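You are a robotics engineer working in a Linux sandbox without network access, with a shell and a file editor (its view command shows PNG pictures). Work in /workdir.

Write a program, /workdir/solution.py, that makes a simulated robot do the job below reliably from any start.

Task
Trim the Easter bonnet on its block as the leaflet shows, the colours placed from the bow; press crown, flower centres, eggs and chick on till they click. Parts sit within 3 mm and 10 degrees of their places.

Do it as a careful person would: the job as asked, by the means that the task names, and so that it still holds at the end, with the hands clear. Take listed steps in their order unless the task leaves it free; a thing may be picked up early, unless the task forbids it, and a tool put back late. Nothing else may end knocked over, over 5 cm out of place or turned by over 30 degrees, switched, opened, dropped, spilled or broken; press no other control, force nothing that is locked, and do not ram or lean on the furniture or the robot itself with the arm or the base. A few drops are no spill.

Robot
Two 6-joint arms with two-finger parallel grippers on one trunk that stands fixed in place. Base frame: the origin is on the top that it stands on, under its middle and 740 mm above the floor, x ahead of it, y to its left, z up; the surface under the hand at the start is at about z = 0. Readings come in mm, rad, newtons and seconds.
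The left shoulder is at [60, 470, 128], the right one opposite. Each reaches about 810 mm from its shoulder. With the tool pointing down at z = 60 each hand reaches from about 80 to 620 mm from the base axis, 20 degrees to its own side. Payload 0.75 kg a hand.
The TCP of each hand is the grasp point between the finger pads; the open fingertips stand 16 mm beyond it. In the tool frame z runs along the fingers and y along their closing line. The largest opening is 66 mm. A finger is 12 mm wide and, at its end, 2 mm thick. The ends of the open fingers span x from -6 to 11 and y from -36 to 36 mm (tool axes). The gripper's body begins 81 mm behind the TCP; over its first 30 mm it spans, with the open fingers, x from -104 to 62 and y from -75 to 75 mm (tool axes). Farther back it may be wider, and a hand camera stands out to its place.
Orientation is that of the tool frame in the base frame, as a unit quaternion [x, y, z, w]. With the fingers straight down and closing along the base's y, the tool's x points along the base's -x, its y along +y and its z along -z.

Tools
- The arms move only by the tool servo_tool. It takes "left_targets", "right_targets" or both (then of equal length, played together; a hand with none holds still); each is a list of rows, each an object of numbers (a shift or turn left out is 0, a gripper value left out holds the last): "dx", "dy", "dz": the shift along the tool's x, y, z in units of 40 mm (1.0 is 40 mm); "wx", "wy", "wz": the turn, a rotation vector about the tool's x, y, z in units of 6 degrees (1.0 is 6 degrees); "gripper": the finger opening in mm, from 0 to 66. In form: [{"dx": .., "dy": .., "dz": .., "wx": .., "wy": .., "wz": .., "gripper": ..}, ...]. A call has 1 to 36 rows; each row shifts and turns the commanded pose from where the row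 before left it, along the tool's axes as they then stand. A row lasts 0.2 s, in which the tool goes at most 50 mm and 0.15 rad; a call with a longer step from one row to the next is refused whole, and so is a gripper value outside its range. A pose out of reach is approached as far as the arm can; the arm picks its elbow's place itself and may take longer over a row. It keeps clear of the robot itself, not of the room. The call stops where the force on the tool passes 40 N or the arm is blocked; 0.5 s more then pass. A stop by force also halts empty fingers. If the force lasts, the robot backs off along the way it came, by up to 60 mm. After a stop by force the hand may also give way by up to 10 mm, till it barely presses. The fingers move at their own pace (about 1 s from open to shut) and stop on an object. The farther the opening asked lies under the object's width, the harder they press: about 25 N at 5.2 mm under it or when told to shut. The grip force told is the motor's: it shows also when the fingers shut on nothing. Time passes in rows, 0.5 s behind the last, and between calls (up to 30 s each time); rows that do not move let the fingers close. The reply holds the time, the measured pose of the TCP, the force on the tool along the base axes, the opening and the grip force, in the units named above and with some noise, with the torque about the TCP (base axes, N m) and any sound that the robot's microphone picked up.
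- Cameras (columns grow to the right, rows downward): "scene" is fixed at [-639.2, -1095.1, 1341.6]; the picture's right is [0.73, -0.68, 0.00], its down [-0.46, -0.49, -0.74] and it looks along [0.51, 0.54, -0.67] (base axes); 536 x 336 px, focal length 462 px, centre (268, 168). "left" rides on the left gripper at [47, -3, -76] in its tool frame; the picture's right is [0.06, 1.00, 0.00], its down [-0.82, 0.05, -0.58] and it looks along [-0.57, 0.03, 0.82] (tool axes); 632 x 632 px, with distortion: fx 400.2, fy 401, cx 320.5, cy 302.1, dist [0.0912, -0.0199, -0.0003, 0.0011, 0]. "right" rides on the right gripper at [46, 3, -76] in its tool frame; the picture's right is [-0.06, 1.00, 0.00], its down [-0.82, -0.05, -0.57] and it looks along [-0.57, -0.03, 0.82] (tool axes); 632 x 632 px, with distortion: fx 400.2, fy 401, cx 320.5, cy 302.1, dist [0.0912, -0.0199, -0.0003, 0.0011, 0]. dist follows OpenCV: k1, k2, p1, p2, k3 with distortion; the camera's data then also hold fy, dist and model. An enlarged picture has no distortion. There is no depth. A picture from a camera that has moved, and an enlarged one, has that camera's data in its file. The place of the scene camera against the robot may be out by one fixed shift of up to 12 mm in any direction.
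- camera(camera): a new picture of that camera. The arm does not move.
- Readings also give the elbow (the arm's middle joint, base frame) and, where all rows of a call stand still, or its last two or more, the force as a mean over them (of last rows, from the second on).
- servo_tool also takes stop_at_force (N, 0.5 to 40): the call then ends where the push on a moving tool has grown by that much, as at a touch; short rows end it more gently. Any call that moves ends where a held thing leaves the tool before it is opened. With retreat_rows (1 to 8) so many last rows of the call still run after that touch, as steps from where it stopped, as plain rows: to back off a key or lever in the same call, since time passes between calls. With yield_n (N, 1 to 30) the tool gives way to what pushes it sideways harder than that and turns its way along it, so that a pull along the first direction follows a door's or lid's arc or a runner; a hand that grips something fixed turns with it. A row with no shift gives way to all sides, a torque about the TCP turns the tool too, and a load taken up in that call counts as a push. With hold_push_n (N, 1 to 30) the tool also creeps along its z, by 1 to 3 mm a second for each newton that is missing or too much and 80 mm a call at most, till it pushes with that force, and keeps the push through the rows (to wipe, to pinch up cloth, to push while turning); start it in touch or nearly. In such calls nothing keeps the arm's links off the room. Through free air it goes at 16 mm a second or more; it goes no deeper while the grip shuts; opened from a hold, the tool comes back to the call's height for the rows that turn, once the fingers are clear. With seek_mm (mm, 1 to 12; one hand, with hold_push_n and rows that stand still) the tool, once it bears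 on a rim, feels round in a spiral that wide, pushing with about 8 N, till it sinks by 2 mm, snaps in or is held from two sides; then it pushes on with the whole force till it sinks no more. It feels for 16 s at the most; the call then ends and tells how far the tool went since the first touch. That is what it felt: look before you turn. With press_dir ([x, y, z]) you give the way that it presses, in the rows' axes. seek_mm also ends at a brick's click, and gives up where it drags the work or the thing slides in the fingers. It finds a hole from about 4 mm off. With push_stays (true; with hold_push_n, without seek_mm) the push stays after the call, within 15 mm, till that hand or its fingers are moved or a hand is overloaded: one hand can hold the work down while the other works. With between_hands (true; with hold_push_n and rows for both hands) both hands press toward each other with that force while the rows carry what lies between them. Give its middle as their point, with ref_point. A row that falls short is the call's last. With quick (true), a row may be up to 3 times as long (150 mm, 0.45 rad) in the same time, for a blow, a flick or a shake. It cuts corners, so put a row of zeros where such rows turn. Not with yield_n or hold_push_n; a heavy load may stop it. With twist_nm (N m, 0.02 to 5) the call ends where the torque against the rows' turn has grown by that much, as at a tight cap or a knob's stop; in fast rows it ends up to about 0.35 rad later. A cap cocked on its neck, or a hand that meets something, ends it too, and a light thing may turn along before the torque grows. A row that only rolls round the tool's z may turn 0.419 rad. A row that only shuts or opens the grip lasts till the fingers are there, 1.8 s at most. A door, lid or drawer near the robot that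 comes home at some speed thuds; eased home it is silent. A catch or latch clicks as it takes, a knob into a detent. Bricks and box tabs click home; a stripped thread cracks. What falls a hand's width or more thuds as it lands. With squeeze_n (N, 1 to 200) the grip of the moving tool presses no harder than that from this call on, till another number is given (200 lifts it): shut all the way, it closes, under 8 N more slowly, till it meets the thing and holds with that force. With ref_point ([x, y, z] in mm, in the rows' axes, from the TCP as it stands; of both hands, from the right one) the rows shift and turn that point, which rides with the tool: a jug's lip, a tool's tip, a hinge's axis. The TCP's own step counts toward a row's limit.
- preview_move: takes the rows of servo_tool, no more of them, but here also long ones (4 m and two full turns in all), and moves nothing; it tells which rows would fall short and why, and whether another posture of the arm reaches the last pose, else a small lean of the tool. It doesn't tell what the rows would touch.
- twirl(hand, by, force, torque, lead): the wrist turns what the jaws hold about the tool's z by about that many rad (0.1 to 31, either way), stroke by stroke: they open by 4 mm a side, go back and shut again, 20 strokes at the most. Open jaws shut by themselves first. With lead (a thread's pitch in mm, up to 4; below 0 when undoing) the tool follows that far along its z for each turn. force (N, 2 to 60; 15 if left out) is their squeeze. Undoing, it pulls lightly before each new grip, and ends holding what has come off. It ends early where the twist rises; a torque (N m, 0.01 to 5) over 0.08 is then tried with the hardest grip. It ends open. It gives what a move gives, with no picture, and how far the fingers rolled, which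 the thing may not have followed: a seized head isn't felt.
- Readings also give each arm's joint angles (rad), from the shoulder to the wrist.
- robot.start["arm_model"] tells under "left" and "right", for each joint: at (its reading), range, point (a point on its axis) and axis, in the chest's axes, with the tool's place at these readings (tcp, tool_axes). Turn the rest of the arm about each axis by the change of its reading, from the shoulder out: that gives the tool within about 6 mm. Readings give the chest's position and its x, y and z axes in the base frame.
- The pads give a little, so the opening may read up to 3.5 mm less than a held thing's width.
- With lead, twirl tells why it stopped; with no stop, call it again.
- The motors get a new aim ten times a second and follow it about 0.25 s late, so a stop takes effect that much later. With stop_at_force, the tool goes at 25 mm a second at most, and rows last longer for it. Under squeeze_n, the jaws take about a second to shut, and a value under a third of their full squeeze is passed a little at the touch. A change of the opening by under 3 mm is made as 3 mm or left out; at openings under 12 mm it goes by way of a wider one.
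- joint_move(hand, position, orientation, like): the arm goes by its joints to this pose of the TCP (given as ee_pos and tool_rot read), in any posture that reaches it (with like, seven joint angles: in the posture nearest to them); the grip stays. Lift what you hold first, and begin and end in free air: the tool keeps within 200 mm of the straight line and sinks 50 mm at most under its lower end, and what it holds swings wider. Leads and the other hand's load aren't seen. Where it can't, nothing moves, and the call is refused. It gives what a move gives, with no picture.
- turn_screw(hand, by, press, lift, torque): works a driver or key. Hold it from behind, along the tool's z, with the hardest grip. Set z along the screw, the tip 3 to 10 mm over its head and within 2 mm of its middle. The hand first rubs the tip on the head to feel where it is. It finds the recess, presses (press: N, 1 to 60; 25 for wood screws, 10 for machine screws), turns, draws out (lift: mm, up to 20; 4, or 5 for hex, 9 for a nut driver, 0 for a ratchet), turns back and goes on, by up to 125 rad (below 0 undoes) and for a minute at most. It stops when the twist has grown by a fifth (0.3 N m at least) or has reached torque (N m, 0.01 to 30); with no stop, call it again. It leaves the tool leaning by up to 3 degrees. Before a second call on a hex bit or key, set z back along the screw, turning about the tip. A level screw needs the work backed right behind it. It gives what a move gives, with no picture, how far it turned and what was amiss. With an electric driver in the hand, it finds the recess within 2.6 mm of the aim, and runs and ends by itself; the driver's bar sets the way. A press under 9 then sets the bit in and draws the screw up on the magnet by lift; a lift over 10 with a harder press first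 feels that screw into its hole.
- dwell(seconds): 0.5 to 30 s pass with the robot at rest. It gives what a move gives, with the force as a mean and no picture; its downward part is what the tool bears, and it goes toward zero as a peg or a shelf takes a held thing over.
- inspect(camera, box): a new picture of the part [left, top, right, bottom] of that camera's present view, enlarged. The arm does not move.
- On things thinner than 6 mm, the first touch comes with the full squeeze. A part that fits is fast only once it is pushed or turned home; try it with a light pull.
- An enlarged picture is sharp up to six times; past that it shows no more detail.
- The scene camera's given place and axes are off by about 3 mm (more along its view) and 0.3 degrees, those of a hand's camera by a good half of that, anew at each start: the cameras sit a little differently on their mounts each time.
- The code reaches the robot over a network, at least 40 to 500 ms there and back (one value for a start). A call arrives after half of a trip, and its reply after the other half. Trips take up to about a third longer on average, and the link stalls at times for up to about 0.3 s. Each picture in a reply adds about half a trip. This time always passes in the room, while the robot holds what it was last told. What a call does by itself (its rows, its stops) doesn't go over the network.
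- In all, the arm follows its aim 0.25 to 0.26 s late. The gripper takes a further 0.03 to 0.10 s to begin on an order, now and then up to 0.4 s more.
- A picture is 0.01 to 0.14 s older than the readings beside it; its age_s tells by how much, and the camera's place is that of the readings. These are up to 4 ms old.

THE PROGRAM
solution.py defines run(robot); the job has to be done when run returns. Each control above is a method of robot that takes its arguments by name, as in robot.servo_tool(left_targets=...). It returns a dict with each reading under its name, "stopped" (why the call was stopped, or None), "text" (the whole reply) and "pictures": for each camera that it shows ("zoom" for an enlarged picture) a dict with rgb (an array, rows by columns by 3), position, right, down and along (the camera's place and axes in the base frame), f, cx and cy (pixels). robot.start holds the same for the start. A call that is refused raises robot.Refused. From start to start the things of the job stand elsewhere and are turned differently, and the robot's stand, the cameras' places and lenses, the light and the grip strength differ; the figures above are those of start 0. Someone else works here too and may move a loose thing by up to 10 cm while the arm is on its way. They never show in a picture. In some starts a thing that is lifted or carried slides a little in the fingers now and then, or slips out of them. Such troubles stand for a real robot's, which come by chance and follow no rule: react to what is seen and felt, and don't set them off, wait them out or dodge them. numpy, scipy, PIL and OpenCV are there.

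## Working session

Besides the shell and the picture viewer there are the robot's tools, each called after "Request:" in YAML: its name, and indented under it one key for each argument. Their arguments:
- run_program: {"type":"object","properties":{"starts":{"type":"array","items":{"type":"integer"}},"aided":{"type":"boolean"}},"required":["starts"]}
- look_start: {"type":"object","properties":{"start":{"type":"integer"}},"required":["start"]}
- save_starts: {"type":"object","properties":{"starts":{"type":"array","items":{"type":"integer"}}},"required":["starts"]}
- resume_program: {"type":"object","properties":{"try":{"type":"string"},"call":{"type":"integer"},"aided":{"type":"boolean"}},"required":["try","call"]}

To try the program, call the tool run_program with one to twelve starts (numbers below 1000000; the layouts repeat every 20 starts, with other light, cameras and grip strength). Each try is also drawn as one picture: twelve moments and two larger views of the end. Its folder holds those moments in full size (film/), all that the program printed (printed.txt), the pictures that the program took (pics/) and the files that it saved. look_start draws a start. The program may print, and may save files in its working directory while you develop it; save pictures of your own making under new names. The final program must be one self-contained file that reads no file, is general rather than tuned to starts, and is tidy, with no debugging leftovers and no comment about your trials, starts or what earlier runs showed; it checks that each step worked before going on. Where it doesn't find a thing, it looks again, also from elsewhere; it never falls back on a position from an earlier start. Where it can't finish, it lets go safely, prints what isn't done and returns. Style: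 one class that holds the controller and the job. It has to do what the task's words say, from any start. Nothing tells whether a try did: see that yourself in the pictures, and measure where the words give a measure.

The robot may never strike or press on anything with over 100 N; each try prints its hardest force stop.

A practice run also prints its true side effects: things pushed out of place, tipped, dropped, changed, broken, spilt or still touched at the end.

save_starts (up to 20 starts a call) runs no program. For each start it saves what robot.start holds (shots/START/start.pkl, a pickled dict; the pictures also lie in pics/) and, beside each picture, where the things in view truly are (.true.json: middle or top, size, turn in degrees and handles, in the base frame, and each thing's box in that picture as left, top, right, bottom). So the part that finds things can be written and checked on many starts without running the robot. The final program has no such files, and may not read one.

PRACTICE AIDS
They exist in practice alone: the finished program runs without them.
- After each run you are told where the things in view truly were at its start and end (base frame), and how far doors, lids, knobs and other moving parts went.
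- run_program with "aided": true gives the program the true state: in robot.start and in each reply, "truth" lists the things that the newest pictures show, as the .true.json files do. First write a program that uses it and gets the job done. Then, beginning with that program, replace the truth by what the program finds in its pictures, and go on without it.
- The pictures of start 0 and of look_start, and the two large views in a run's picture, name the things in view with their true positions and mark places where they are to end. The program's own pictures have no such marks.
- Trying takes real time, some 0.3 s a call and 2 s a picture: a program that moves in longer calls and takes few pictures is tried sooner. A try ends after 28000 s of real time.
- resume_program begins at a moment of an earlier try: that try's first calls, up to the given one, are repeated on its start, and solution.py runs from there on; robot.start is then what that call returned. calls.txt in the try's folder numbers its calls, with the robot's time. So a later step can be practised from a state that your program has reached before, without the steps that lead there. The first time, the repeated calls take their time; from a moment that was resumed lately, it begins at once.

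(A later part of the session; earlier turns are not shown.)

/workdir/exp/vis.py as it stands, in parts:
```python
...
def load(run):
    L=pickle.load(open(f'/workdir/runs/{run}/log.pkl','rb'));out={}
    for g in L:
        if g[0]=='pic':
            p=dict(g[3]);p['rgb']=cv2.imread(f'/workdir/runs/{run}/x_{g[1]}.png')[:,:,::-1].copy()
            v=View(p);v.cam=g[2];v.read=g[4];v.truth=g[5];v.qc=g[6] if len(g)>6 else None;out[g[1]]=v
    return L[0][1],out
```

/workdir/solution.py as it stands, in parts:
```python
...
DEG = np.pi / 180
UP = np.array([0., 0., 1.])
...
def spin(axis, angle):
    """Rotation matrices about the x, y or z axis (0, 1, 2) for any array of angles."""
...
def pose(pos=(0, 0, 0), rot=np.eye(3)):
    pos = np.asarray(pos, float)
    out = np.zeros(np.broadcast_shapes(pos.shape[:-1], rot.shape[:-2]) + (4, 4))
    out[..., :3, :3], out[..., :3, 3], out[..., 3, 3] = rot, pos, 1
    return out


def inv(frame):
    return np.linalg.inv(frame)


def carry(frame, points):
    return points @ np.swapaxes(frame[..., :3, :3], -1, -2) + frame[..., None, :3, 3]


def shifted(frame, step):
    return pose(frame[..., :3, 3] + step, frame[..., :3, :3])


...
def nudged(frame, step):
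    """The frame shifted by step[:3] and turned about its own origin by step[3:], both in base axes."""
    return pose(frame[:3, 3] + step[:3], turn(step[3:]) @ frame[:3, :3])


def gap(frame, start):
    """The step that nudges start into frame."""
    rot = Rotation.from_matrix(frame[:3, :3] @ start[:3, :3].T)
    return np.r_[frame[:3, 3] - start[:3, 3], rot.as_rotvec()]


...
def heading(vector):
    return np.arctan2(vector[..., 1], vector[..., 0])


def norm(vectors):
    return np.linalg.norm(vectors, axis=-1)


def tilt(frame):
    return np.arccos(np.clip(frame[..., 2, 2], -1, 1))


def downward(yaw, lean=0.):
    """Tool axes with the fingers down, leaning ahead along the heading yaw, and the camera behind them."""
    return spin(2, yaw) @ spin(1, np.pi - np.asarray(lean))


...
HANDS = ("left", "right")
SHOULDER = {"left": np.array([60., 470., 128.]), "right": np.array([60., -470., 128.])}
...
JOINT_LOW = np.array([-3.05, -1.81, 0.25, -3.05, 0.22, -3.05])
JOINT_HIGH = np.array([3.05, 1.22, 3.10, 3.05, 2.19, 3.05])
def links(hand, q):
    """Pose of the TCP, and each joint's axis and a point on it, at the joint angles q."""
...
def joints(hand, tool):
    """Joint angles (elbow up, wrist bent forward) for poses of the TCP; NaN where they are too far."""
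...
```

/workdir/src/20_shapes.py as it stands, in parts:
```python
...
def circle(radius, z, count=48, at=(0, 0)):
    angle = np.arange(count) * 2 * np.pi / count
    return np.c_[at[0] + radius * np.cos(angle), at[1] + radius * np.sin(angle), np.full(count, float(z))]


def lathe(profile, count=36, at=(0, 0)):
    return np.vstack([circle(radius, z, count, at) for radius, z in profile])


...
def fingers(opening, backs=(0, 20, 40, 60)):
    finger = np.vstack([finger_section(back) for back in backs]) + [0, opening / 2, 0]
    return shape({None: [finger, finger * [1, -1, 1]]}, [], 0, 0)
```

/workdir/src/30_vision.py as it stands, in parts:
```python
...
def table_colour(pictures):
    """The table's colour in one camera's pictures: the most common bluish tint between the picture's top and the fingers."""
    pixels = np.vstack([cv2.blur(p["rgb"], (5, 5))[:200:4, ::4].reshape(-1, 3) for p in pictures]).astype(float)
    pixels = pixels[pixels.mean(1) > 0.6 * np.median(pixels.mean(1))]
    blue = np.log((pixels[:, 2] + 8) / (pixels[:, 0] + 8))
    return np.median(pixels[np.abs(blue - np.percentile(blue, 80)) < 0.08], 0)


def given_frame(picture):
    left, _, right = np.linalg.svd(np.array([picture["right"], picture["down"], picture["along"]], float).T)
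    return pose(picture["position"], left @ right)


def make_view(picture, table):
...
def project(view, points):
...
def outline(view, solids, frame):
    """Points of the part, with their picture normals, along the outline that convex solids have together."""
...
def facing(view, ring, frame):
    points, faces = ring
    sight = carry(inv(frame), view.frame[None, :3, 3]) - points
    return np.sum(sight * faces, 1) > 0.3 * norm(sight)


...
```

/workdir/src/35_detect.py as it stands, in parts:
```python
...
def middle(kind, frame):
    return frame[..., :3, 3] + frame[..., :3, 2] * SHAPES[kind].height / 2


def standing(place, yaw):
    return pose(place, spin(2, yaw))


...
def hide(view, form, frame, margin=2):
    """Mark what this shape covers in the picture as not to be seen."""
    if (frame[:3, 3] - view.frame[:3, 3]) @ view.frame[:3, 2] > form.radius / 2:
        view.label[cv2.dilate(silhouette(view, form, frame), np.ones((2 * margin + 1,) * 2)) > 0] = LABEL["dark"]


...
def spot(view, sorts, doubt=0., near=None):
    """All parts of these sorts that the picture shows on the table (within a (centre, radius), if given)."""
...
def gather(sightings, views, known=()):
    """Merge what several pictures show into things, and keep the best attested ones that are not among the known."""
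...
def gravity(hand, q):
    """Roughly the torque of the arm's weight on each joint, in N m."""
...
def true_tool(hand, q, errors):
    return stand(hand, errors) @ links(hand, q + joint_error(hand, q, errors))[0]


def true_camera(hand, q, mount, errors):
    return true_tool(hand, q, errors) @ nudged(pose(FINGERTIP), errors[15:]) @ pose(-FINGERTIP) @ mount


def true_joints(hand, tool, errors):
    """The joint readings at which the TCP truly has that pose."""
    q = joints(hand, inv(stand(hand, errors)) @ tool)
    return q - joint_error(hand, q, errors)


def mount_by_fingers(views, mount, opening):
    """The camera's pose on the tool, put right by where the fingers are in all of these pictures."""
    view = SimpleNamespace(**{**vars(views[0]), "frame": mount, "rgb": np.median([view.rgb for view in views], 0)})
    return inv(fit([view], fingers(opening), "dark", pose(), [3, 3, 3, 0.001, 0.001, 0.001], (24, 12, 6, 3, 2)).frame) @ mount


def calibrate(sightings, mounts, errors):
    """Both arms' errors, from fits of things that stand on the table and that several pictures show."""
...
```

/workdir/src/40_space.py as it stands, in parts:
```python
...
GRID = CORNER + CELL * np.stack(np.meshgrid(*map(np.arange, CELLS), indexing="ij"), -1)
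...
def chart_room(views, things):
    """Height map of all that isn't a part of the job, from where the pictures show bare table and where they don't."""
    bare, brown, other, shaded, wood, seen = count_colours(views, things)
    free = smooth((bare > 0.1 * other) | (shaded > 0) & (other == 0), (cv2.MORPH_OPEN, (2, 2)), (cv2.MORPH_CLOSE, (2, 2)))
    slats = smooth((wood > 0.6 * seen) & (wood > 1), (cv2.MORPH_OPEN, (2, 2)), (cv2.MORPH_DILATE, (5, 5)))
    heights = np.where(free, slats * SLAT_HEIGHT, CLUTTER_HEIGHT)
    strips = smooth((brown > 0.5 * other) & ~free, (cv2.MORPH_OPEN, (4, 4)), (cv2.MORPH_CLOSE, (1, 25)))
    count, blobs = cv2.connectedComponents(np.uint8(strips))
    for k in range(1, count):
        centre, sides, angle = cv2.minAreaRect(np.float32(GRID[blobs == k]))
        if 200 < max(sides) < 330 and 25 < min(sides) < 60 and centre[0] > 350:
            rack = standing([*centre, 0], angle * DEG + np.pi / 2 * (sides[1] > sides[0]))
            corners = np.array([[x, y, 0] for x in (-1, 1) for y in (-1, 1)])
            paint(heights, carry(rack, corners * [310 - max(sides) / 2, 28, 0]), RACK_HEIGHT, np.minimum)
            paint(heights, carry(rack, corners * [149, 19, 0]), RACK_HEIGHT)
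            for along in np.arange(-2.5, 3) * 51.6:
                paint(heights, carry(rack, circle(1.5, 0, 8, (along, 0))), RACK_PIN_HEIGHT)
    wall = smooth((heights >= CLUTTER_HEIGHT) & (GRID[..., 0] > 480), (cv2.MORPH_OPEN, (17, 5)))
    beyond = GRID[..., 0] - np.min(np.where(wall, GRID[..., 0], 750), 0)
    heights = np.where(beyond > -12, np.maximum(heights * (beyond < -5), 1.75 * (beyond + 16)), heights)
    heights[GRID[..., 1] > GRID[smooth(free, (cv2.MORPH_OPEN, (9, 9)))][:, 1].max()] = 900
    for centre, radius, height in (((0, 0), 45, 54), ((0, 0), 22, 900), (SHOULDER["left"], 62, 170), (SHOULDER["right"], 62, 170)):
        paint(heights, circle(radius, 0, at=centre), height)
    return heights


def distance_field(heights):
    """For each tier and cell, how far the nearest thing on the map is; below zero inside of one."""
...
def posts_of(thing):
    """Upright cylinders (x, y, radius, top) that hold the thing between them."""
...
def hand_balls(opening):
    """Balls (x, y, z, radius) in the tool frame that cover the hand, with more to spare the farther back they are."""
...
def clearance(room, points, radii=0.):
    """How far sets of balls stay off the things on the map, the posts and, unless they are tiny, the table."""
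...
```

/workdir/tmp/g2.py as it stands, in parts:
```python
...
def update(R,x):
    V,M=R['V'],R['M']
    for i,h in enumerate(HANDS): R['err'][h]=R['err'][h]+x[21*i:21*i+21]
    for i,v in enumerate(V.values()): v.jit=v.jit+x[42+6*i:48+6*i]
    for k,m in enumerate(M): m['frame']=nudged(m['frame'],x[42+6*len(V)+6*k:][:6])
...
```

View /workdir/tmp/m.png

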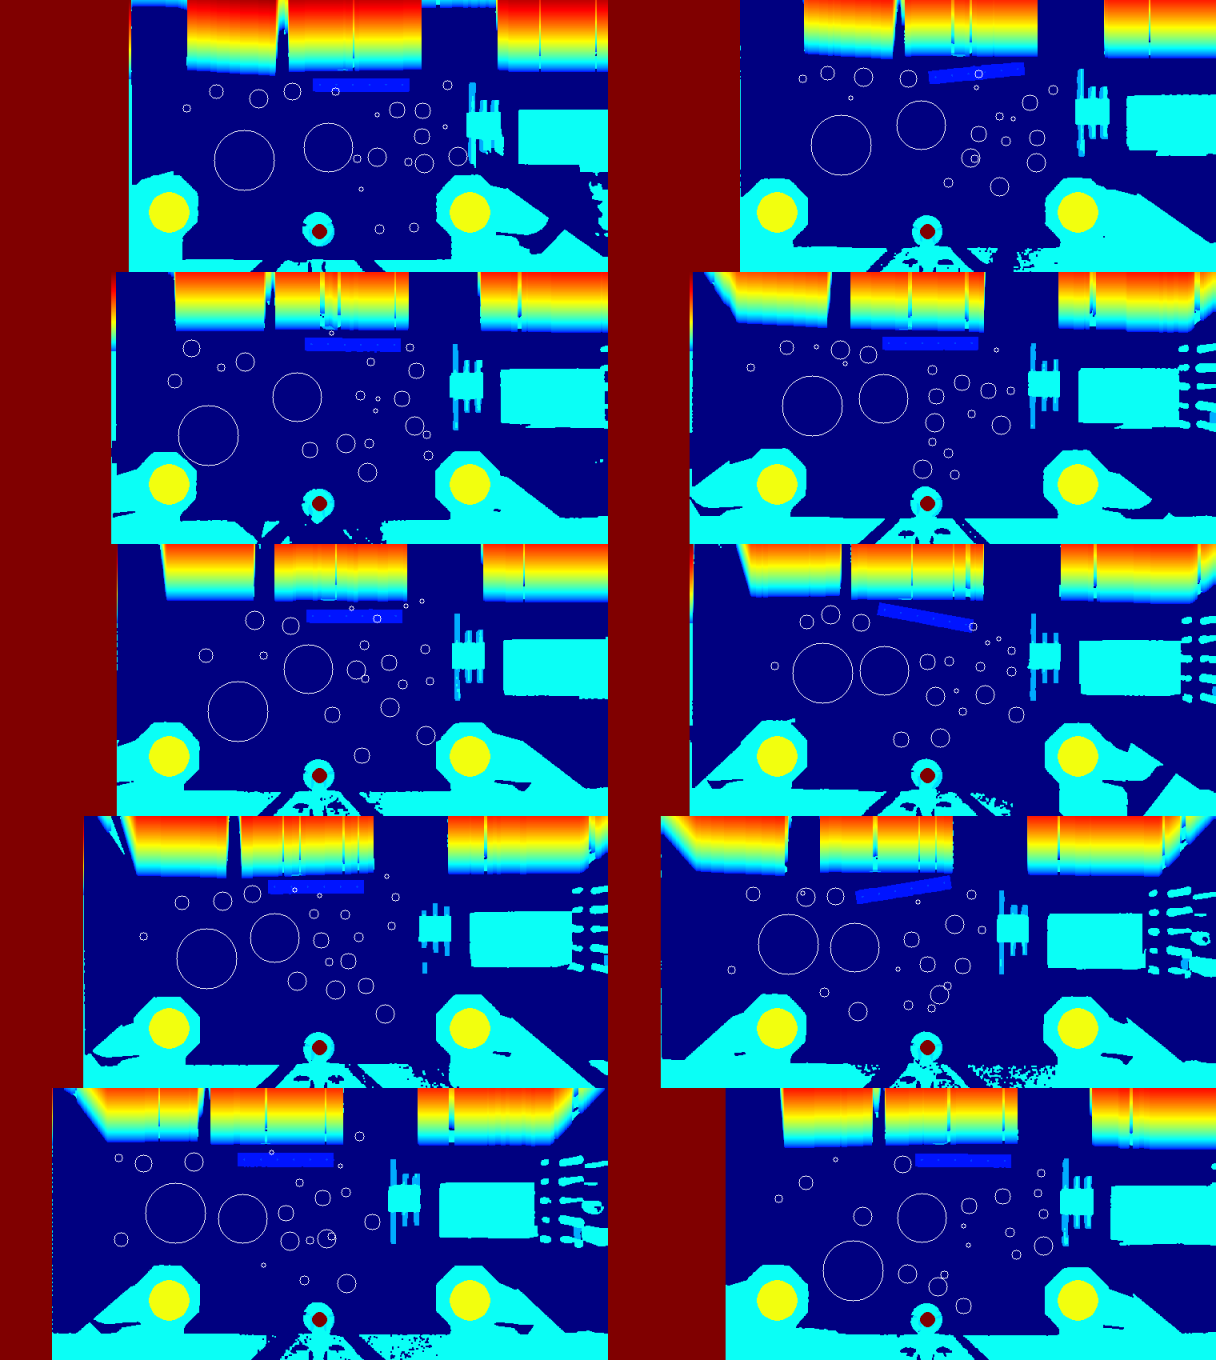

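```bash
cd /workdir; python - <<'E'
s=open('src/40_space.py').read()
s=s.replace('''    beyond = GRID[..., 0] - np.min(np.where(wall, GRID[..., 0], 750), 0)
''','''    foot = np.min(np.where(wall, GRID[..., 0], 750), 0, keepdims=True)
    beyond = GRID[..., 0] - cv2.morphologyEx(foot, cv2.MORPH_OPEN, np.ones((1, 17)))
''')
open('src/40_space.py','w').write(s)
E
cat > src/45_grips.py <<'E'
# ---------------------------------------------------------------- grips and paths

# Height on the upright part where the pads meet it, how far the fingertips reach past that, and its width there.
GRIPS = {"brim": (11, 6, 47), "crown": (18, 6, 55), "band": (7, 4.5, 62), "nest": (7.5, 4.5, 45), "leaf": (5.5, 3, 46),
         "large": (13, 4, 51), "small": (16, 5, 33), "egg": (13.6, 6, 25.4), "centre": (17, 5, 16), "chick": (15, 5.5, 28)}
LEANS = np.array([0, 12, -12, 23, -23, 34, -34, 45, -45, 55, -55]) * DEG
MAX_LEAN, SEAT_LEAN, HOVER, WIDEST = 57 * DEG, 25 * DEG, 50., 66.


def grips(kind, frame):
    """Poses of the TCP from which the fingers, closing level, can take the part; and how wide it is between them."""
    (height, depth, width), form = GRIPS[kind], SHAPES[kind]
    if tilt(frame) < 1:
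        count, first = {"leaf": (6, 0), "large": (6, np.pi / 6), "small": (6, np.pi / 6), "chick": (4, 0)}.get(kind, (24, 0))
        ways = [(heading(frame[:3, 0]) + first + k * 2 * np.pi / count, height, depth, width) for k in range(count)]
    else:
        along, depth = heading(frame[:3, 2]), min(depth, form.radius - 3.5)
        ways = [(along + way, min(height, 13.6), depth, width) for way in (0, np.pi)]
        ways += [(along + way, form.height / 2, depth, form.height) for way in (-np.pi / 2, np.pi / 2) if kind != "chick"]
    leans = LEANS if kind in ROLLING else LEANS[:5]
    yaw, height, depth, width = np.repeat(ways, len(leans), 0).T
    lean = np.tile(leans, len(ways))
    rot = downward(yaw, lean)
    tips = frame[:3, 3] + frame[:3, 2] * height[:, None] + rot[..., 2] * depth[:, None]
    floor = frame[2, 3] if tilt(frame) < 1 else middle(kind, frame)[2] - form.radius
    tips[:, 2] = np.maximum(tips[:, 2], floor + 1.5 + 4.8 * np.abs(np.sin(lean)))
    return pose(tips - rot @ FINGERTIP, rot), width


def variants(kind, frame):
    """The poses in which the part is just as right as in this one."""
    period = SHAPES[kind].period if kind != "brim" and SHAPES[kind].period else np.pi / 12
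    return frame @ pose(rot=spin(2, np.arange(round(2 * np.pi / period)) * period))


def leeway(q):
    """How far the nearest joint is from its limit; below zero out of reach."""
    return np.nan_to_num(np.minimum(q - JOINT_LOW, JOINT_HIGH - q).min(-1), nan=-1)


def lean_of(tools):
    return np.pi - tilt(tools)


def between(start, end, count=9):
    step = gap(end, start)
    return np.array([nudged(start, step * share) for share in np.linspace(0, 1, count)])


def strides(hand, path):
    """How long each step of a joint path is, with turns counted at 330 mm to the rad."""
    tools = links(hand, path)[0]
    cos = (np.sum(tools[1:, :3, :3] * tools[:-1, :3, :3], (1, 2)) - 1) / 2
    return np.maximum(norm(np.diff(tools[:, :3, 3], axis=0)), 330 * np.arccos(np.clip(cos, -1, 1))) + 1e-6


def part_balls(kind):
    form = SHAPES[kind]
    levels = [(form.radius, 0)] if kind == "brim" else [(form.radius * 0.7, 0), (form.radius, form.height / 2), (0, form.height)]
    return np.c_[lathe(levels, 30 if kind == "brim" else 10), np.zeros(30)]
E
cat > src/50_job.py <<'E'
# ---------------------------------------------------------------- the job

# The leaflet's steps: the part, and the angle of its pin counter-clockwise from the bow (None: in the middle).
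STEMS, PEGS = (80, 200, 320), (20, 140, 260)
STEPS = [(("brim", "straw"), None), (("crown", "straw"), None), (("band", "lilac"), None),
         *((("leaf", "green"), angle) for angle in STEMS),
         *((("large", colour), angle) for colour, angle in zip(("pink", "lilac", "purple"), STEMS)),
         *((("small", colour), angle) for colour, angle in zip(("purple", "white", "pink"), STEMS)),
         *((("centre", "gold"), angle) for angle in STEMS),
         *((("egg", colour), angle) for colour, angle in zip(("blue", "orange", "lime"), PEGS)),
         (("nest", "brown"), None), (("chick", "gold"), None)]
# For each part: the height of its seat over the brim's underside, that of the tip it slips over, and its turn from the bow.
SEATS = {"brim": (0, 27.5, 0), "crown": (SHEET, 27.5, 0), "band": (SHEET, SHEET + CROWN_TOP, 0),
         "leaf": (SHEET, STEM_TOP, 30), "large": (SHEET + FLOOR, STEM_TOP, 0), "small": (SHEET + 2 * FLOOR, STEM_TOP, 30),
         "centre": (SHEET + 3 * FLOOR, STEM_TOP, 0), "egg": (SHEET, PEG_TOP, 0),
         "nest": (SHEET + CROWN_TOP, SHEET + CROWN_PIN_TOP, 0), "chick": (SHEET + CROWN_TOP + 2, SHEET + CROWN_PIN_TOP, 0)}
CLICKING = ("crown", "centre", "egg", "chick")
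# Places to look from: bearing and distance from the shoulder, height, and the tool's lean, roll and sideways lean.
HOME = (10, 300, 300, 0, 0, 0)
LOOKOUTS = [(10, 300, 310, -8, 0, 0), (35, 290, 310, -8, 0, 0), (60, 300, 300, -10, 30, 10), (85, 330, 290, -5, -30, -10),
            (85, 460, 230, 0, 60, 0), (65, 480, 220, 0, -70, 20), (50, 420, 260, -5, -110, 0), (45, 380, 250, -10, 70, -25),
            (20, 350, 280, -5, 120, 0), (10, 330, 300, 0, 90, 0), (10, 400, 260, -5, 60, 0), (40, 460, 260, 25, 0, 0)]
SAG = np.array([0, -2.6, -4.5, -12, -12, 0]) / 1000     # how far each joint's aim has to lead it for each N m of weight
STICK = np.array([5, 9, 8, 3, 2.5, 5.5]) / 1000         # and how far to overcome its friction


def lookout(hand, bearing, distance, height, lean, roll, side):
    """Joint angles for a place to look from; the left arm's are mirrored."""
    bearing, roll, side = np.array([bearing, roll, side]) * DEG * (-1 if hand == "left" else 1)
    rot = spin(2, bearing) @ spin(0, side) @ downward(0, lean * DEG) @ spin(2, roll)
    return joints(hand, pose(SHOULDER[hand] * [1, 1, 0] + spin(2, bearing) @ [distance, 0, height], rot))


def seat_of(step, brim):
    (kind, _), angle = step
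    height, _, twist = SEATS[kind]
    place = spin(2, (angle or 0) * DEG) @ [ORBIT * (angle is not None), 0, height]
    return brim @ standing(place, twist * DEG)


class Milliner:
    """Drives both arms and trims the bonnet."""

    def __init__(self, robot):
        self.robot = robot
        self.q, self.aim, self.opening, self.given_mounts, self.tables = {}, {}, {}, {}, {}
        self.lead = {hand: np.array([-STICK, STICK]) for hand in HANDS}
        self.errors = {hand: np.zeros(len(ERROR_SPREAD)) for hand in HANDS}
        self.things, self.field, self.hand, self.held = [], None, "left", None
        self.read(robot.start)
        for hand in HANDS:
            self.given_mounts[hand] = inv(links(hand, self.q[hand])[0]) @ given_frame(robot.start["pictures"][hand])
        self.mounts = dict(self.given_mounts)

    def note(self, *words):
        pass

    # ------------------------------------------------------------ moving

    def read(self, reply):
        self.reply = reply
        for hand in HANDS:
            rot = Rotation.from_quat(reply[hand + "_tool_rot"]).as_matrix()
            self.q[hand] = joints(hand, pose(reply[hand + "_ee_pos"], rot))
            self.opening[hand] = reply[hand + "_grip_width"]

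    def tool(self):
        return true_tool(self.hand, self.q[self.hand], self.errors[self.hand])

    def solve(self, tools, hand=None):
        return true_joints(hand or self.hand, tools, self.errors[hand or self.hand])

    def play(self, aims, opening=None, **options):
        """Send the working arm through these joint aims, one a row. False if it was stopped."""
        for first in range(0, len(aims), 36):
            tools = links(self.hand, np.vstack([self.aim[self.hand], aims[first:first + 36]]))[0]
            steps = inv(tools[:-1]) @ tools[1:]
            values = np.c_[steps[:, :3, 3] / 40, Rotation.from_matrix(steps[:, :3, :3]).as_rotvec() / (6 * DEG)]
            rows = [dict(zip(("dx", "dy", "dz", "wx", "wy", "wz"), row)) for row in values.tolist()]
            if opening is not None:
                rows[0]["gripper"] = float(np.clip(opening, 0, WIDEST))
            self.read(self.robot.servo_tool(**{self.hand + "_targets": rows}, **options))
            self.aim[self.hand] = self.q[self.hand] if self.reply["stopped"] else aims[first:first + 36][-1]
            if self.reply["stopped"]:
                self.note("stopped", self.reply["stopped"])
                return False
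        return True

    def follow(self, path, pace, opening=None, learn=False):
        """Move along a joint path at that many mm a row, leading the soft joints by what weight and friction take."""
        if leeway(path).min() < -0.1:
            raise RuntimeError("the way is out of reach")
        lead, walked = self.lead[self.hand], np.r_[0, np.cumsum(strides(self.hand, path))]
        count = int(np.ceil(walked[-1] / pace * (1.3 if walked[-1] > 2 * pace else 1)))
        shares = np.arange(1, count + 1) / count
        if walked[-1] > 2 * pace:
            shares = shares - 0.3 * np.sin(2 * np.pi * shares) / (2 * np.pi) * (1 + 0 * shares)
        rows = np.array([np.interp(shares * walked[-1], walked, joint) for joint in path.T]).T
        ways = np.clip(np.diff(rows, axis=0, prepend=path[:1]) * count / 0.0004, -1, 1)
        rows, ways = np.vstack([rows, rows[-1], rows[-1]]), np.vstack([ways, ways[-1], np.zeros(6)])
        moved = self.play(rows + SAG * gravity(self.hand, rows) + lead.mean(0) + ways * (lead[1] - lead[0]) / 2, opening)
        if moved and learn:
            short = np.clip(path[-1] - self.q[self.hand], -0.003, 0.003)
            lead += 0.7 * short * np.array([ways[-2] == -1, ways[-2] == 1])
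        return moved

    def glide(self, tool, pace=10., opening=None, learn=False):
        """Move the TCP straight to that pose."""
        return self.follow(self.solve(between(self.tool(), tool)), pace, opening, learn)

    def settle(self, tool, tolerance=0.4):
        """Bring the TCP to that pose through free air, and correct it till the fingertips are there."""
        for attempt in range(6):
            off = norm(carry(tool, FINGERTIP[None]) - carry(self.tool(), FINGERTIP[None]))[0]
            self.note("settle", attempt, gap(tool, self.tool())[:3])
            if off < tolerance and norm(gap(tool, self.tool())[3:]) < 0.02:
                break
            self.glide(tool, learn=True)

    def set_fingers(self, opening, **options):
        self.play(self.aim[self.hand][None], opening, **options)

    def room(self, *ignored):
        posts = [posts_of(thing) for thing in self.things if all(thing is not other for other in (*ignored, self.held))]
        return SimpleNamespace(field=self.field, posts=np.vstack([np.zeros((0, 4)), *posts]))

    def route(self, goal, opening):
        """The best joint path to these joint angles that clears the room: lifted and drawn in as far as it needs to be."""
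        hand, room, balls = self.hand, self.room(), hand_balls(opening)
        if self.held:
            balls = np.vstack([balls, np.c_[carry(self.held.hold, part_balls(self.held.kind)[:, :3]), np.zeros(30)]])
        ends = np.array([self.q[hand], goal])
        tools, best = true_tool(hand, ends, self.errors[hand]), (np.inf, None)
        inward = (SHOULDER[hand] - tools[:, :3, 3]) * [1, 1, 0]
        for level, pull in ((level, pull) for level in (0, 60, 85, 110, 140, 180, 240) for pull in (0, 0.1, 0.25)):
            lifted = shifted(tools, np.maximum(level - tools[:, 2, 3:], 0) * UP + pull * inward)
            corners = np.vstack([ends[0], self.solve(lifted) if level or pull else ends, ends[1]])
            if leeway(corners[1:3]).min() < min(0, leeway(ends).min()) - 0.01:
                continue
            path = np.vstack([np.linspace(a, b, n, endpoint=False) for a, b, n in zip(corners, corners[1:], (8, 50, 8))] + [goal])
            free = clearance(room, carry(true_tool(hand, path, self.errors[hand]), balls[:, :3]), balls[:, 3])
            steps = strides(hand, path)
            walked = np.r_[0, np.cumsum(steps)]
            wanted = np.minimum(14, np.minimum(free[0] + 0.3 * walked, free[-1] + 0.3 * (walked[-1] - walked)))
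            cost = walked[-1] + 40 * max(0, np.max(wanted - free)) ** 2
            best = min(best, (cost, path), key=lambda pair: pair[0])
        self.note("route", round(best[0]), round(strides(hand, best[1]).sum()))
        return best[1]

    def travel(self, goal, opening=None):
        """Go to these joint angles, clear of all things."""
        path = self.route(goal, max(opening or 0, self.opening[self.hand]))
        return self.follow(path, 20 if self.held else 26, opening)

    def use(self, hand):
        """Let this hand do the work, with the other one out of its way."""
        if hand != self.hand:
            self.travel(lookout(self.hand, *HOME))
            self.hand = hand

    # ------------------------------------------------------------ looking

    def picture(self):
        return self.robot.camera(camera=self.hand)["pictures"][self.hand]

    def view_of(self, hand, picture):
        view = make_view(picture, self.tables[hand])
        view.hand, view.q = hand, joints(hand, view.frame @ inv(self.given_mounts[hand]))
        return view

    def place_view(self, view):
        view.frame = true_camera(view.hand, view.q, self.mounts[view.hand], self.errors[view.hand])
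        view.tool = view.frame @ inv(self.mounts[view.hand])
        hide(view, fingers(self.opening[view.hand], (0, 20, 40, 60, 85)), view.tool)
        view.tool = true_tool(view.hand, view.q, self.errors[view.hand])
        return view

    def look(self):
        return self.place_view(self.view_of(self.hand, self.picture()))

    def start_up(self):
        for self.hand in HANDS[::-1]:
            q = lookout(self.hand, *HOME)
            tool = links(self.hand, q)[0]
            like = np.insert(q * ([-1, 1, 1, -1, 1, -1] if self.hand == "left" else 1), 2, 0)
            self.read(self.robot.joint_move(hand=self.hand, position=tool[:3, 3].tolist(), like=like.tolist(),
                                            orientation=Rotation.from_matrix(tool[:3, :3]).as_quat().tolist()))
            self.aim[self.hand] = q

    def survey(self):
        """Look the table over with both hands; from that, learn the arms' errors, the things' places and the room."""
        views = []
        for self.hand in HANDS:
            pictures = []
            for place in [*LOOKOUTS, HOME]:
                self.follow(np.linspace(self.q[self.hand], lookout(self.hand, *place), 20), 26)
                pictures += [self.picture()] if place != HOME else []
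            self.tables[self.hand] = table_colour(pictures)
            own = [self.view_of(self.hand, picture) for picture in pictures]
            self.mounts[self.hand] = mount_by_fingers(own, self.mounts[self.hand], WIDEST)
            views += [self.place_view(view) for view in own]
        plain = [sort for sort in COUNT if sort[0] not in ROLLING]
        for doubt, sorts in ((1., [sort for sort in plain if sort[0] in ("block", "brim", "large", "leaf")]), (0.2, plain)):
            sightings = [found for view in views for found in spot(view, sorts, doubt)]
            sure = [found for found in sightings if found.quality > 0.6 and found.bare > 0.4 and found.shown > 0.45]
            self.errors = calibrate(sure, self.mounts, self.errors)[0]
            local = [inv(found.view.frame) @ found.frame for found in sightings]
            views = [self.place_view(view) for view in views]
            for found, frame in zip(sightings, local):
                found.frame = found.view.frame @ frame
        sightings += [found for view in views for found in spot(view, [sort for sort in COUNT if sort[0] in ROLLING])]
        self.things = gather(sightings, views)
        for thing in self.things:
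            thing.step = None
        self.heights = chart_room(views, self.things)
        self.field = distance_field(self.heights)

    def the(self, kind):
        return next(thing for thing in self.things if thing.kind == kind)
E
cat > devjob.py <<'E'
import pickle,os,time,glob,traceback
np.set_printoptions(precision=2,suppress=True,linewidth=200)
class Counter:
    def __init__(s,robot): s.robot=robot;s.n=0;s.start=robot.start;s.time=0;s.truth=None
    def __getattr__(s,name):
        def call(**kw):
            r=getattr(s.robot,name)(**kw);s.n+=1;s.time=r.get('time_s',s.time)
            if r.get('truth'): s.truth=r['truth']
            if r.get('sound') or 'click' in r['text'] or 'thud' in r['text']: print(f'  [{s.n}] SOUND',[l for l in r['text'].split('\n') if 'click' in l or 'thud' in l or 'sound' in l])
            return r
        return call
def draw(view,fits,scale=1):
    im=cv2.resize(np.clip(view.rgb[:,:,::-1],0,255).astype(np.uint8),None,fx=scale,fy=scale,interpolation=cv2.INTER_CUBIC)
    for form,frame,*txt in fits:
        P=[outline(view,s,frame)[0] for s in form.solids.values()]+[r[0][facing(view,r,frame)] for r in form.creases]
        for u in project(view,carry(frame,np.vstack(P))): cv2.circle(im,tuple(int(v) for v in np.clip((u+.5)*scale,-999,9999)),0,(0,0,255),-1)
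    return im
class Dev(Milliner):
    def __init__(s,robot,ck=None):
        c=Counter(robot)
        if ck:
            s.__dict__.update(pickle.load(open(ck,'rb')));s.robot=c;c.n=s.calls;s.field=distance_field(s.heights);s.read(robot.start if 'left_ee_pos' in robot.start else s.reply)
        else: super().__init__(c)
    def note(s,*w):
        print(f'[{s.robot.n} {s.robot.time:.0f}s {s.hand[0]}]',*[np.round(x,2) if isinstance(x,(float,np.ndarray)) else x for x in w])
    def save(s,tag=''):
        s.calls=s.robot.n;d={k:v for k,v in s.__dict__.items() if k not in('robot','field')};d['reply']={k:v for k,v in s.reply.items() if k!='pictures'}
        d['heights']=np.float32(s.heights)
        pickle.dump(d,open(f'ck_{s.calls}.pkl','wb'));s.note('checkpoint',tag)
    def look(s):
        p=s.picture();v=s.place_view(s.view_of(s.hand,p));v.n=s.robot.n
        pickle.dump(dict(pic={k:x for k,x in p.items() if k!='rgb'},png=cv2.imencode('.png',p['rgb'])[1],hand=s.hand,opening=dict(s.opening),things=s.things,held=s.held,truth=s.robot.truth),open(f'v_{v.n}.pkl','wb'))
        return v
    def show(s,view,*fits):
        cv2.imwrite(f'd_{view.n}.jpg',draw(view,[(SHAPES[k],f) for k,f in fits]),[cv2.IMWRITE_JPEG_QUALITY,92])
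E
cat > exp/e11.py <<'E'
def run(robot):
    m=Dev(robot);m.start_up();m.survey();m.save('survey')
    for t in m.things: print(t.sort,t.frame[:3,3],round(tilt(t.frame)/DEG),round(t.score,2))
E
cat > mk.sh <<'E'
#!/bin/bash
cd /workdir; cat src/*.py devjob.py $1 > solution.py; python -m py_compile solution.py
E
chmod +x mk.sh; ./mk.sh exp/e11.py
```

```text
(no output)
```

Request:
run_program:
  starts: [1,4]
  aided: true

```text
start 1: the program ran to its end; ended at 129 s after 54 calls; force stops 0; side effects: none; picture: runs/014_start1/film.png
truly, at the start (base frame, mm): wooden hat block middle [333.0, 22.0, 34.0], turned -109.0 degrees; bonnet brim middle [273.0, 273.0, 13.0], turned 158.0 degrees; lilac hatband middle [484.0, 201.0, 7.0], turned 101.0 degrees; yarn nest middle [496.0, 314.0, 7.0], turned 171.0 degrees; felt leaf ring middle [232.0, -133.0, 6.0], turned -94.0 degrees; large pink flower middle [404.0, -320.0, 9.0], turned -6.0 degrees; small purple flower middle [444.0, -392.0, 9.0], turned 35.0 degrees; felt leaf ring middle [215.0, -341.0, 6.0], turned -99.0 degrees; large lilac flower middle [292.0, -342.0, 9.0], turned 165.0 degrees; small white flower middle [154.0, -62.0, 9.0], turned -121.0 degrees; felt leaf ring middle [141.0, -223.0, 6.0], turned 149.0 degrees; large purple flower middle [307.0, -158.0, 9.0], turned -5.0 degrees; small pink flower middle [283.0, -244.0, 9.0], turned -179.0 degrees; bonnet crown middle [480.0, 63.0, 26.0], turned -98.0 degrees; felt chick middle [480.0, 393.0, 12.0], turned 7.0 degrees; flower centre middle [419.0, 244.0, 8.0], turned -168.0 degrees
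truly, at the end (base frame, mm): wooden hat block middle [333.0, 22.0, 34.0], turned -109.0 degrees; bonnet brim middle [273.0, 273.0, 13.0], turned 158.0 degrees; lilac hatband middle [484.0, 201.0, 7.0], turned 101.0 degrees; yarn nest middle [496.0, 314.0, 7.0], turned 171.0 degrees; felt leaf ring middle [232.0, -133.0, 6.0], turned -94.0 degrees; large pink flower middle [404.0, -320.0, 9.0], turned -6.0 degrees; small purple flower middle [444.0, -392.0, 9.0], turned 35.0 degrees; felt leaf ring middle [215.0, -341.0, 6.0], turned -99.0 degrees; large lilac flower middle [292.0, -342.0, 9.0], turned 165.0 degrees; small white flower middle [154.0, -62.0, 9.0], turned -121.0 degrees; felt leaf ring middle [141.0, -223.0, 6.0], turned 149.0 degrees; large purple flower middle [307.0, -158.0, 9.0], turned -5.0 degrees; small pink flower middle [283.0, -244.0, 9.0], turned -179.0 degrees; bonnet crown middle [480.0, 63.0, 26.0], turned -98.0 degrees; felt chick middle [480.0, 393.0, 12.0], turned 7.0 degrees; flower centre middle [419.0, 244.0, 8.0], turned -168.0 degrees
[54 129s r] checkpoint survey
('small', 'white') [154.61 -62.9    0.32] 0 2.71
('block', 'wood') [334.3   23.09   0.85] 1 2.52
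('egg', 'orange') [ 514.55 -152.41   23.75] 97 2.42
('crown', 'straw') [481.15  64.06  -0.38] 0 2.39
('egg', 'lime') [ 229.86 -128.08   15.06] 91 2.38
('brim', 'straw') [272.2  273.53   0.06] 0 2.23
('leaf', 'green') [ 233.25 -133.4    -0.34] 1 1.97
('leaf', 'green') [ 142.74 -224.4    -0.21] 1 1.93
('large', 'lilac') [ 294.96 -342.5     0.37] 0 1.92
('chick', 'gold') [476.1  414.33  15.57] 98 1.85
('large', 'pink') [ 406.49 -319.37    1.29] 1 1.8
('large', 'purple') [ 308.17 -158.49   -0.17] 0 1.64
('small', 'pink') [ 285.71 -243.69    0.45] 1 1.63
('centre', 'gold') [ 347.73 -272.16    9.12] 98 1.62
('band', 'lilac') [484.29 203.11   0.15] 1 1.58
('centre', 'gold') [419.14 256.18   8.51] 95 1.53
('centre', 'gold') [ 457.01 -161.07    6.56] 86 1.49
('small', 'purple') [ 447.   -391.13   -0.85] 0 1.47
('leaf', 'green') [ 217.84 -341.15   -0.05] 0 1.43
('nest', 'brown') [496.43 315.53  -0.71] 1 1.41
('egg', 'blue') [ 355.31 -235.63   13.61] 103 0.58

start 4: the program ran to its end; ended at 138 s after 54 calls; force stops 0; side effects: none; picture: runs/014_start4/film.png
truly, at the start (base frame, mm): wooden hat block middle [332.0, 36.0, 34.0], turned -90.0 degrees; bonnet brim middle [200.0, 257.0, 13.0], turned -99.0 degrees; lilac hatband middle [484.0, 205.0, 7.0], turned 79.0 degrees; yarn nest middle [377.0, 357.0, 7.0], turned 118.0 degrees; felt leaf ring middle [331.0, -113.0, 6.0], turned -102.0 degrees; large pink flower middle [63.0, -131.0, 9.0], turned -43.0 degrees; small purple flower middle [285.0, -260.0, 9.0], turned -68.0 degrees; felt leaf ring middle [212.0, -219.0, 6.0], turned -93.0 degrees; large lilac flower middle [190.0, -38.0, 9.0], turned -82.0 degrees; small white flower middle [398.0, -329.0, 9.0], turned 76.0 degrees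; felt leaf ring middle [124.0, -332.0, 6.0], turned 143.0 degrees; large purple flower middle [354.0, -215.0, 9.0], turned 102.0 degrees; small pink flower middle [410.0, -137.0, 9.0], turned -87.0 degrees; bonnet crown middle [469.0, 93.0, 26.0], turned -100.0 degrees; felt chick middle [375.0, 176.0, 12.0], turned -3.0 degrees; blue felt egg middle [296.0, -345.0, 12.0], turned 63.0 degrees
truly, at the end (base frame, mm): wooden hat block middle [332.0, 36.0, 34.0], turned -90.0 degrees; bonnet brim middle [200.0, 257.0, 13.0], turned -99.0 degrees; lilac hatband middle [484.0, 205.0, 7.0], turned 79.0 degrees; yarn nest middle [377.0, 357.0, 7.0], turned 118.0 degrees; felt leaf ring middle [331.0, -113.0, 6.0], turned -102.0 degrees; large pink flower middle [63.0, -131.0, 9.0], turned -43.0 degrees; small purple flower middle [285.0, -260.0, 9.0], turned -68.0 degrees; felt leaf ring middle [212.0, -219.0, 6.0], turned -93.0 degrees; large lilac flower middle [190.0, -38.0, 9.0], turned -82.0 degrees; small white flower middle [398.0, -329.0, 9.0], turned 76.0 degrees; felt leaf ring middle [124.0, -332.0, 6.0], turned 143.0 degrees; large purple flower middle [354.0, -215.0, 9.0], turned 102.0 degrees; small pink flower middle [410.0, -137.0, 9.0], turned -87.0 degrees; bonnet crown middle [469.0, 93.0, 26.0], turned -100.0 degrees; felt chick middle [375.0, 176.0, 12.0], turned -3.0 degrees; flower centre middle [524.0, -98.0, 8.0], turned 6.0 degrees
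[54 138s r] checkpoint survey
('crown', 'straw') [470.55  93.49  -0.22] 0 2.75
('brim', 'straw') [201.36 257.71   0.15] 0 2.49
('large', 'pink') [  64.87 -130.79   -0.15] 0 2.3
('large', 'lilac') [192.1  -37.88   0.24] 0 2.25
('block', 'wood') [334.04  36.56   0.79] 0 2.06
('small', 'white') [ 399.9  -328.93    0.03] 0 1.68
('egg', 'orange') [ 314.03 -127.75   17.09] 107 1.62
('chick', 'gold') [374.46 196.96  14.09] 96 1.59
('large', 'purple') [ 355.95 -215.18   -0.01] 0 1.56
('band', 'lilac') [486.44 205.42   0.03] 0 1.55
('nest', 'brown') [378.38 357.86  -0.39] 1 1.54
('leaf', 'green') [ 213.65 -218.37    0.18] 1 1.54
('centre', 'gold') [ 527.07 -109.19    8.88] 97 1.53
('egg', 'lime') [ 508.87 -169.24   23.08] 95 1.51
('centre', 'gold') [ 525.51 -276.96    6.55] 92 1.4
('small', 'pink') [ 412.39 -136.98    0.44] 0 1.39
('leaf', 'green') [ 332.63 -112.36    0.3 ] 0 1.31
('small', 'purple') [ 287.41 -259.44   -0.52] 0 1.29
('centre', 'gold') [ 547.07 -306.72    4.23] 83 1.27
('egg', 'blue') [ 290.52 -359.28   13.84] 100 1.15
('leaf', 'green') [ 126.33 -331.86   -1.45] 2 0.6
```

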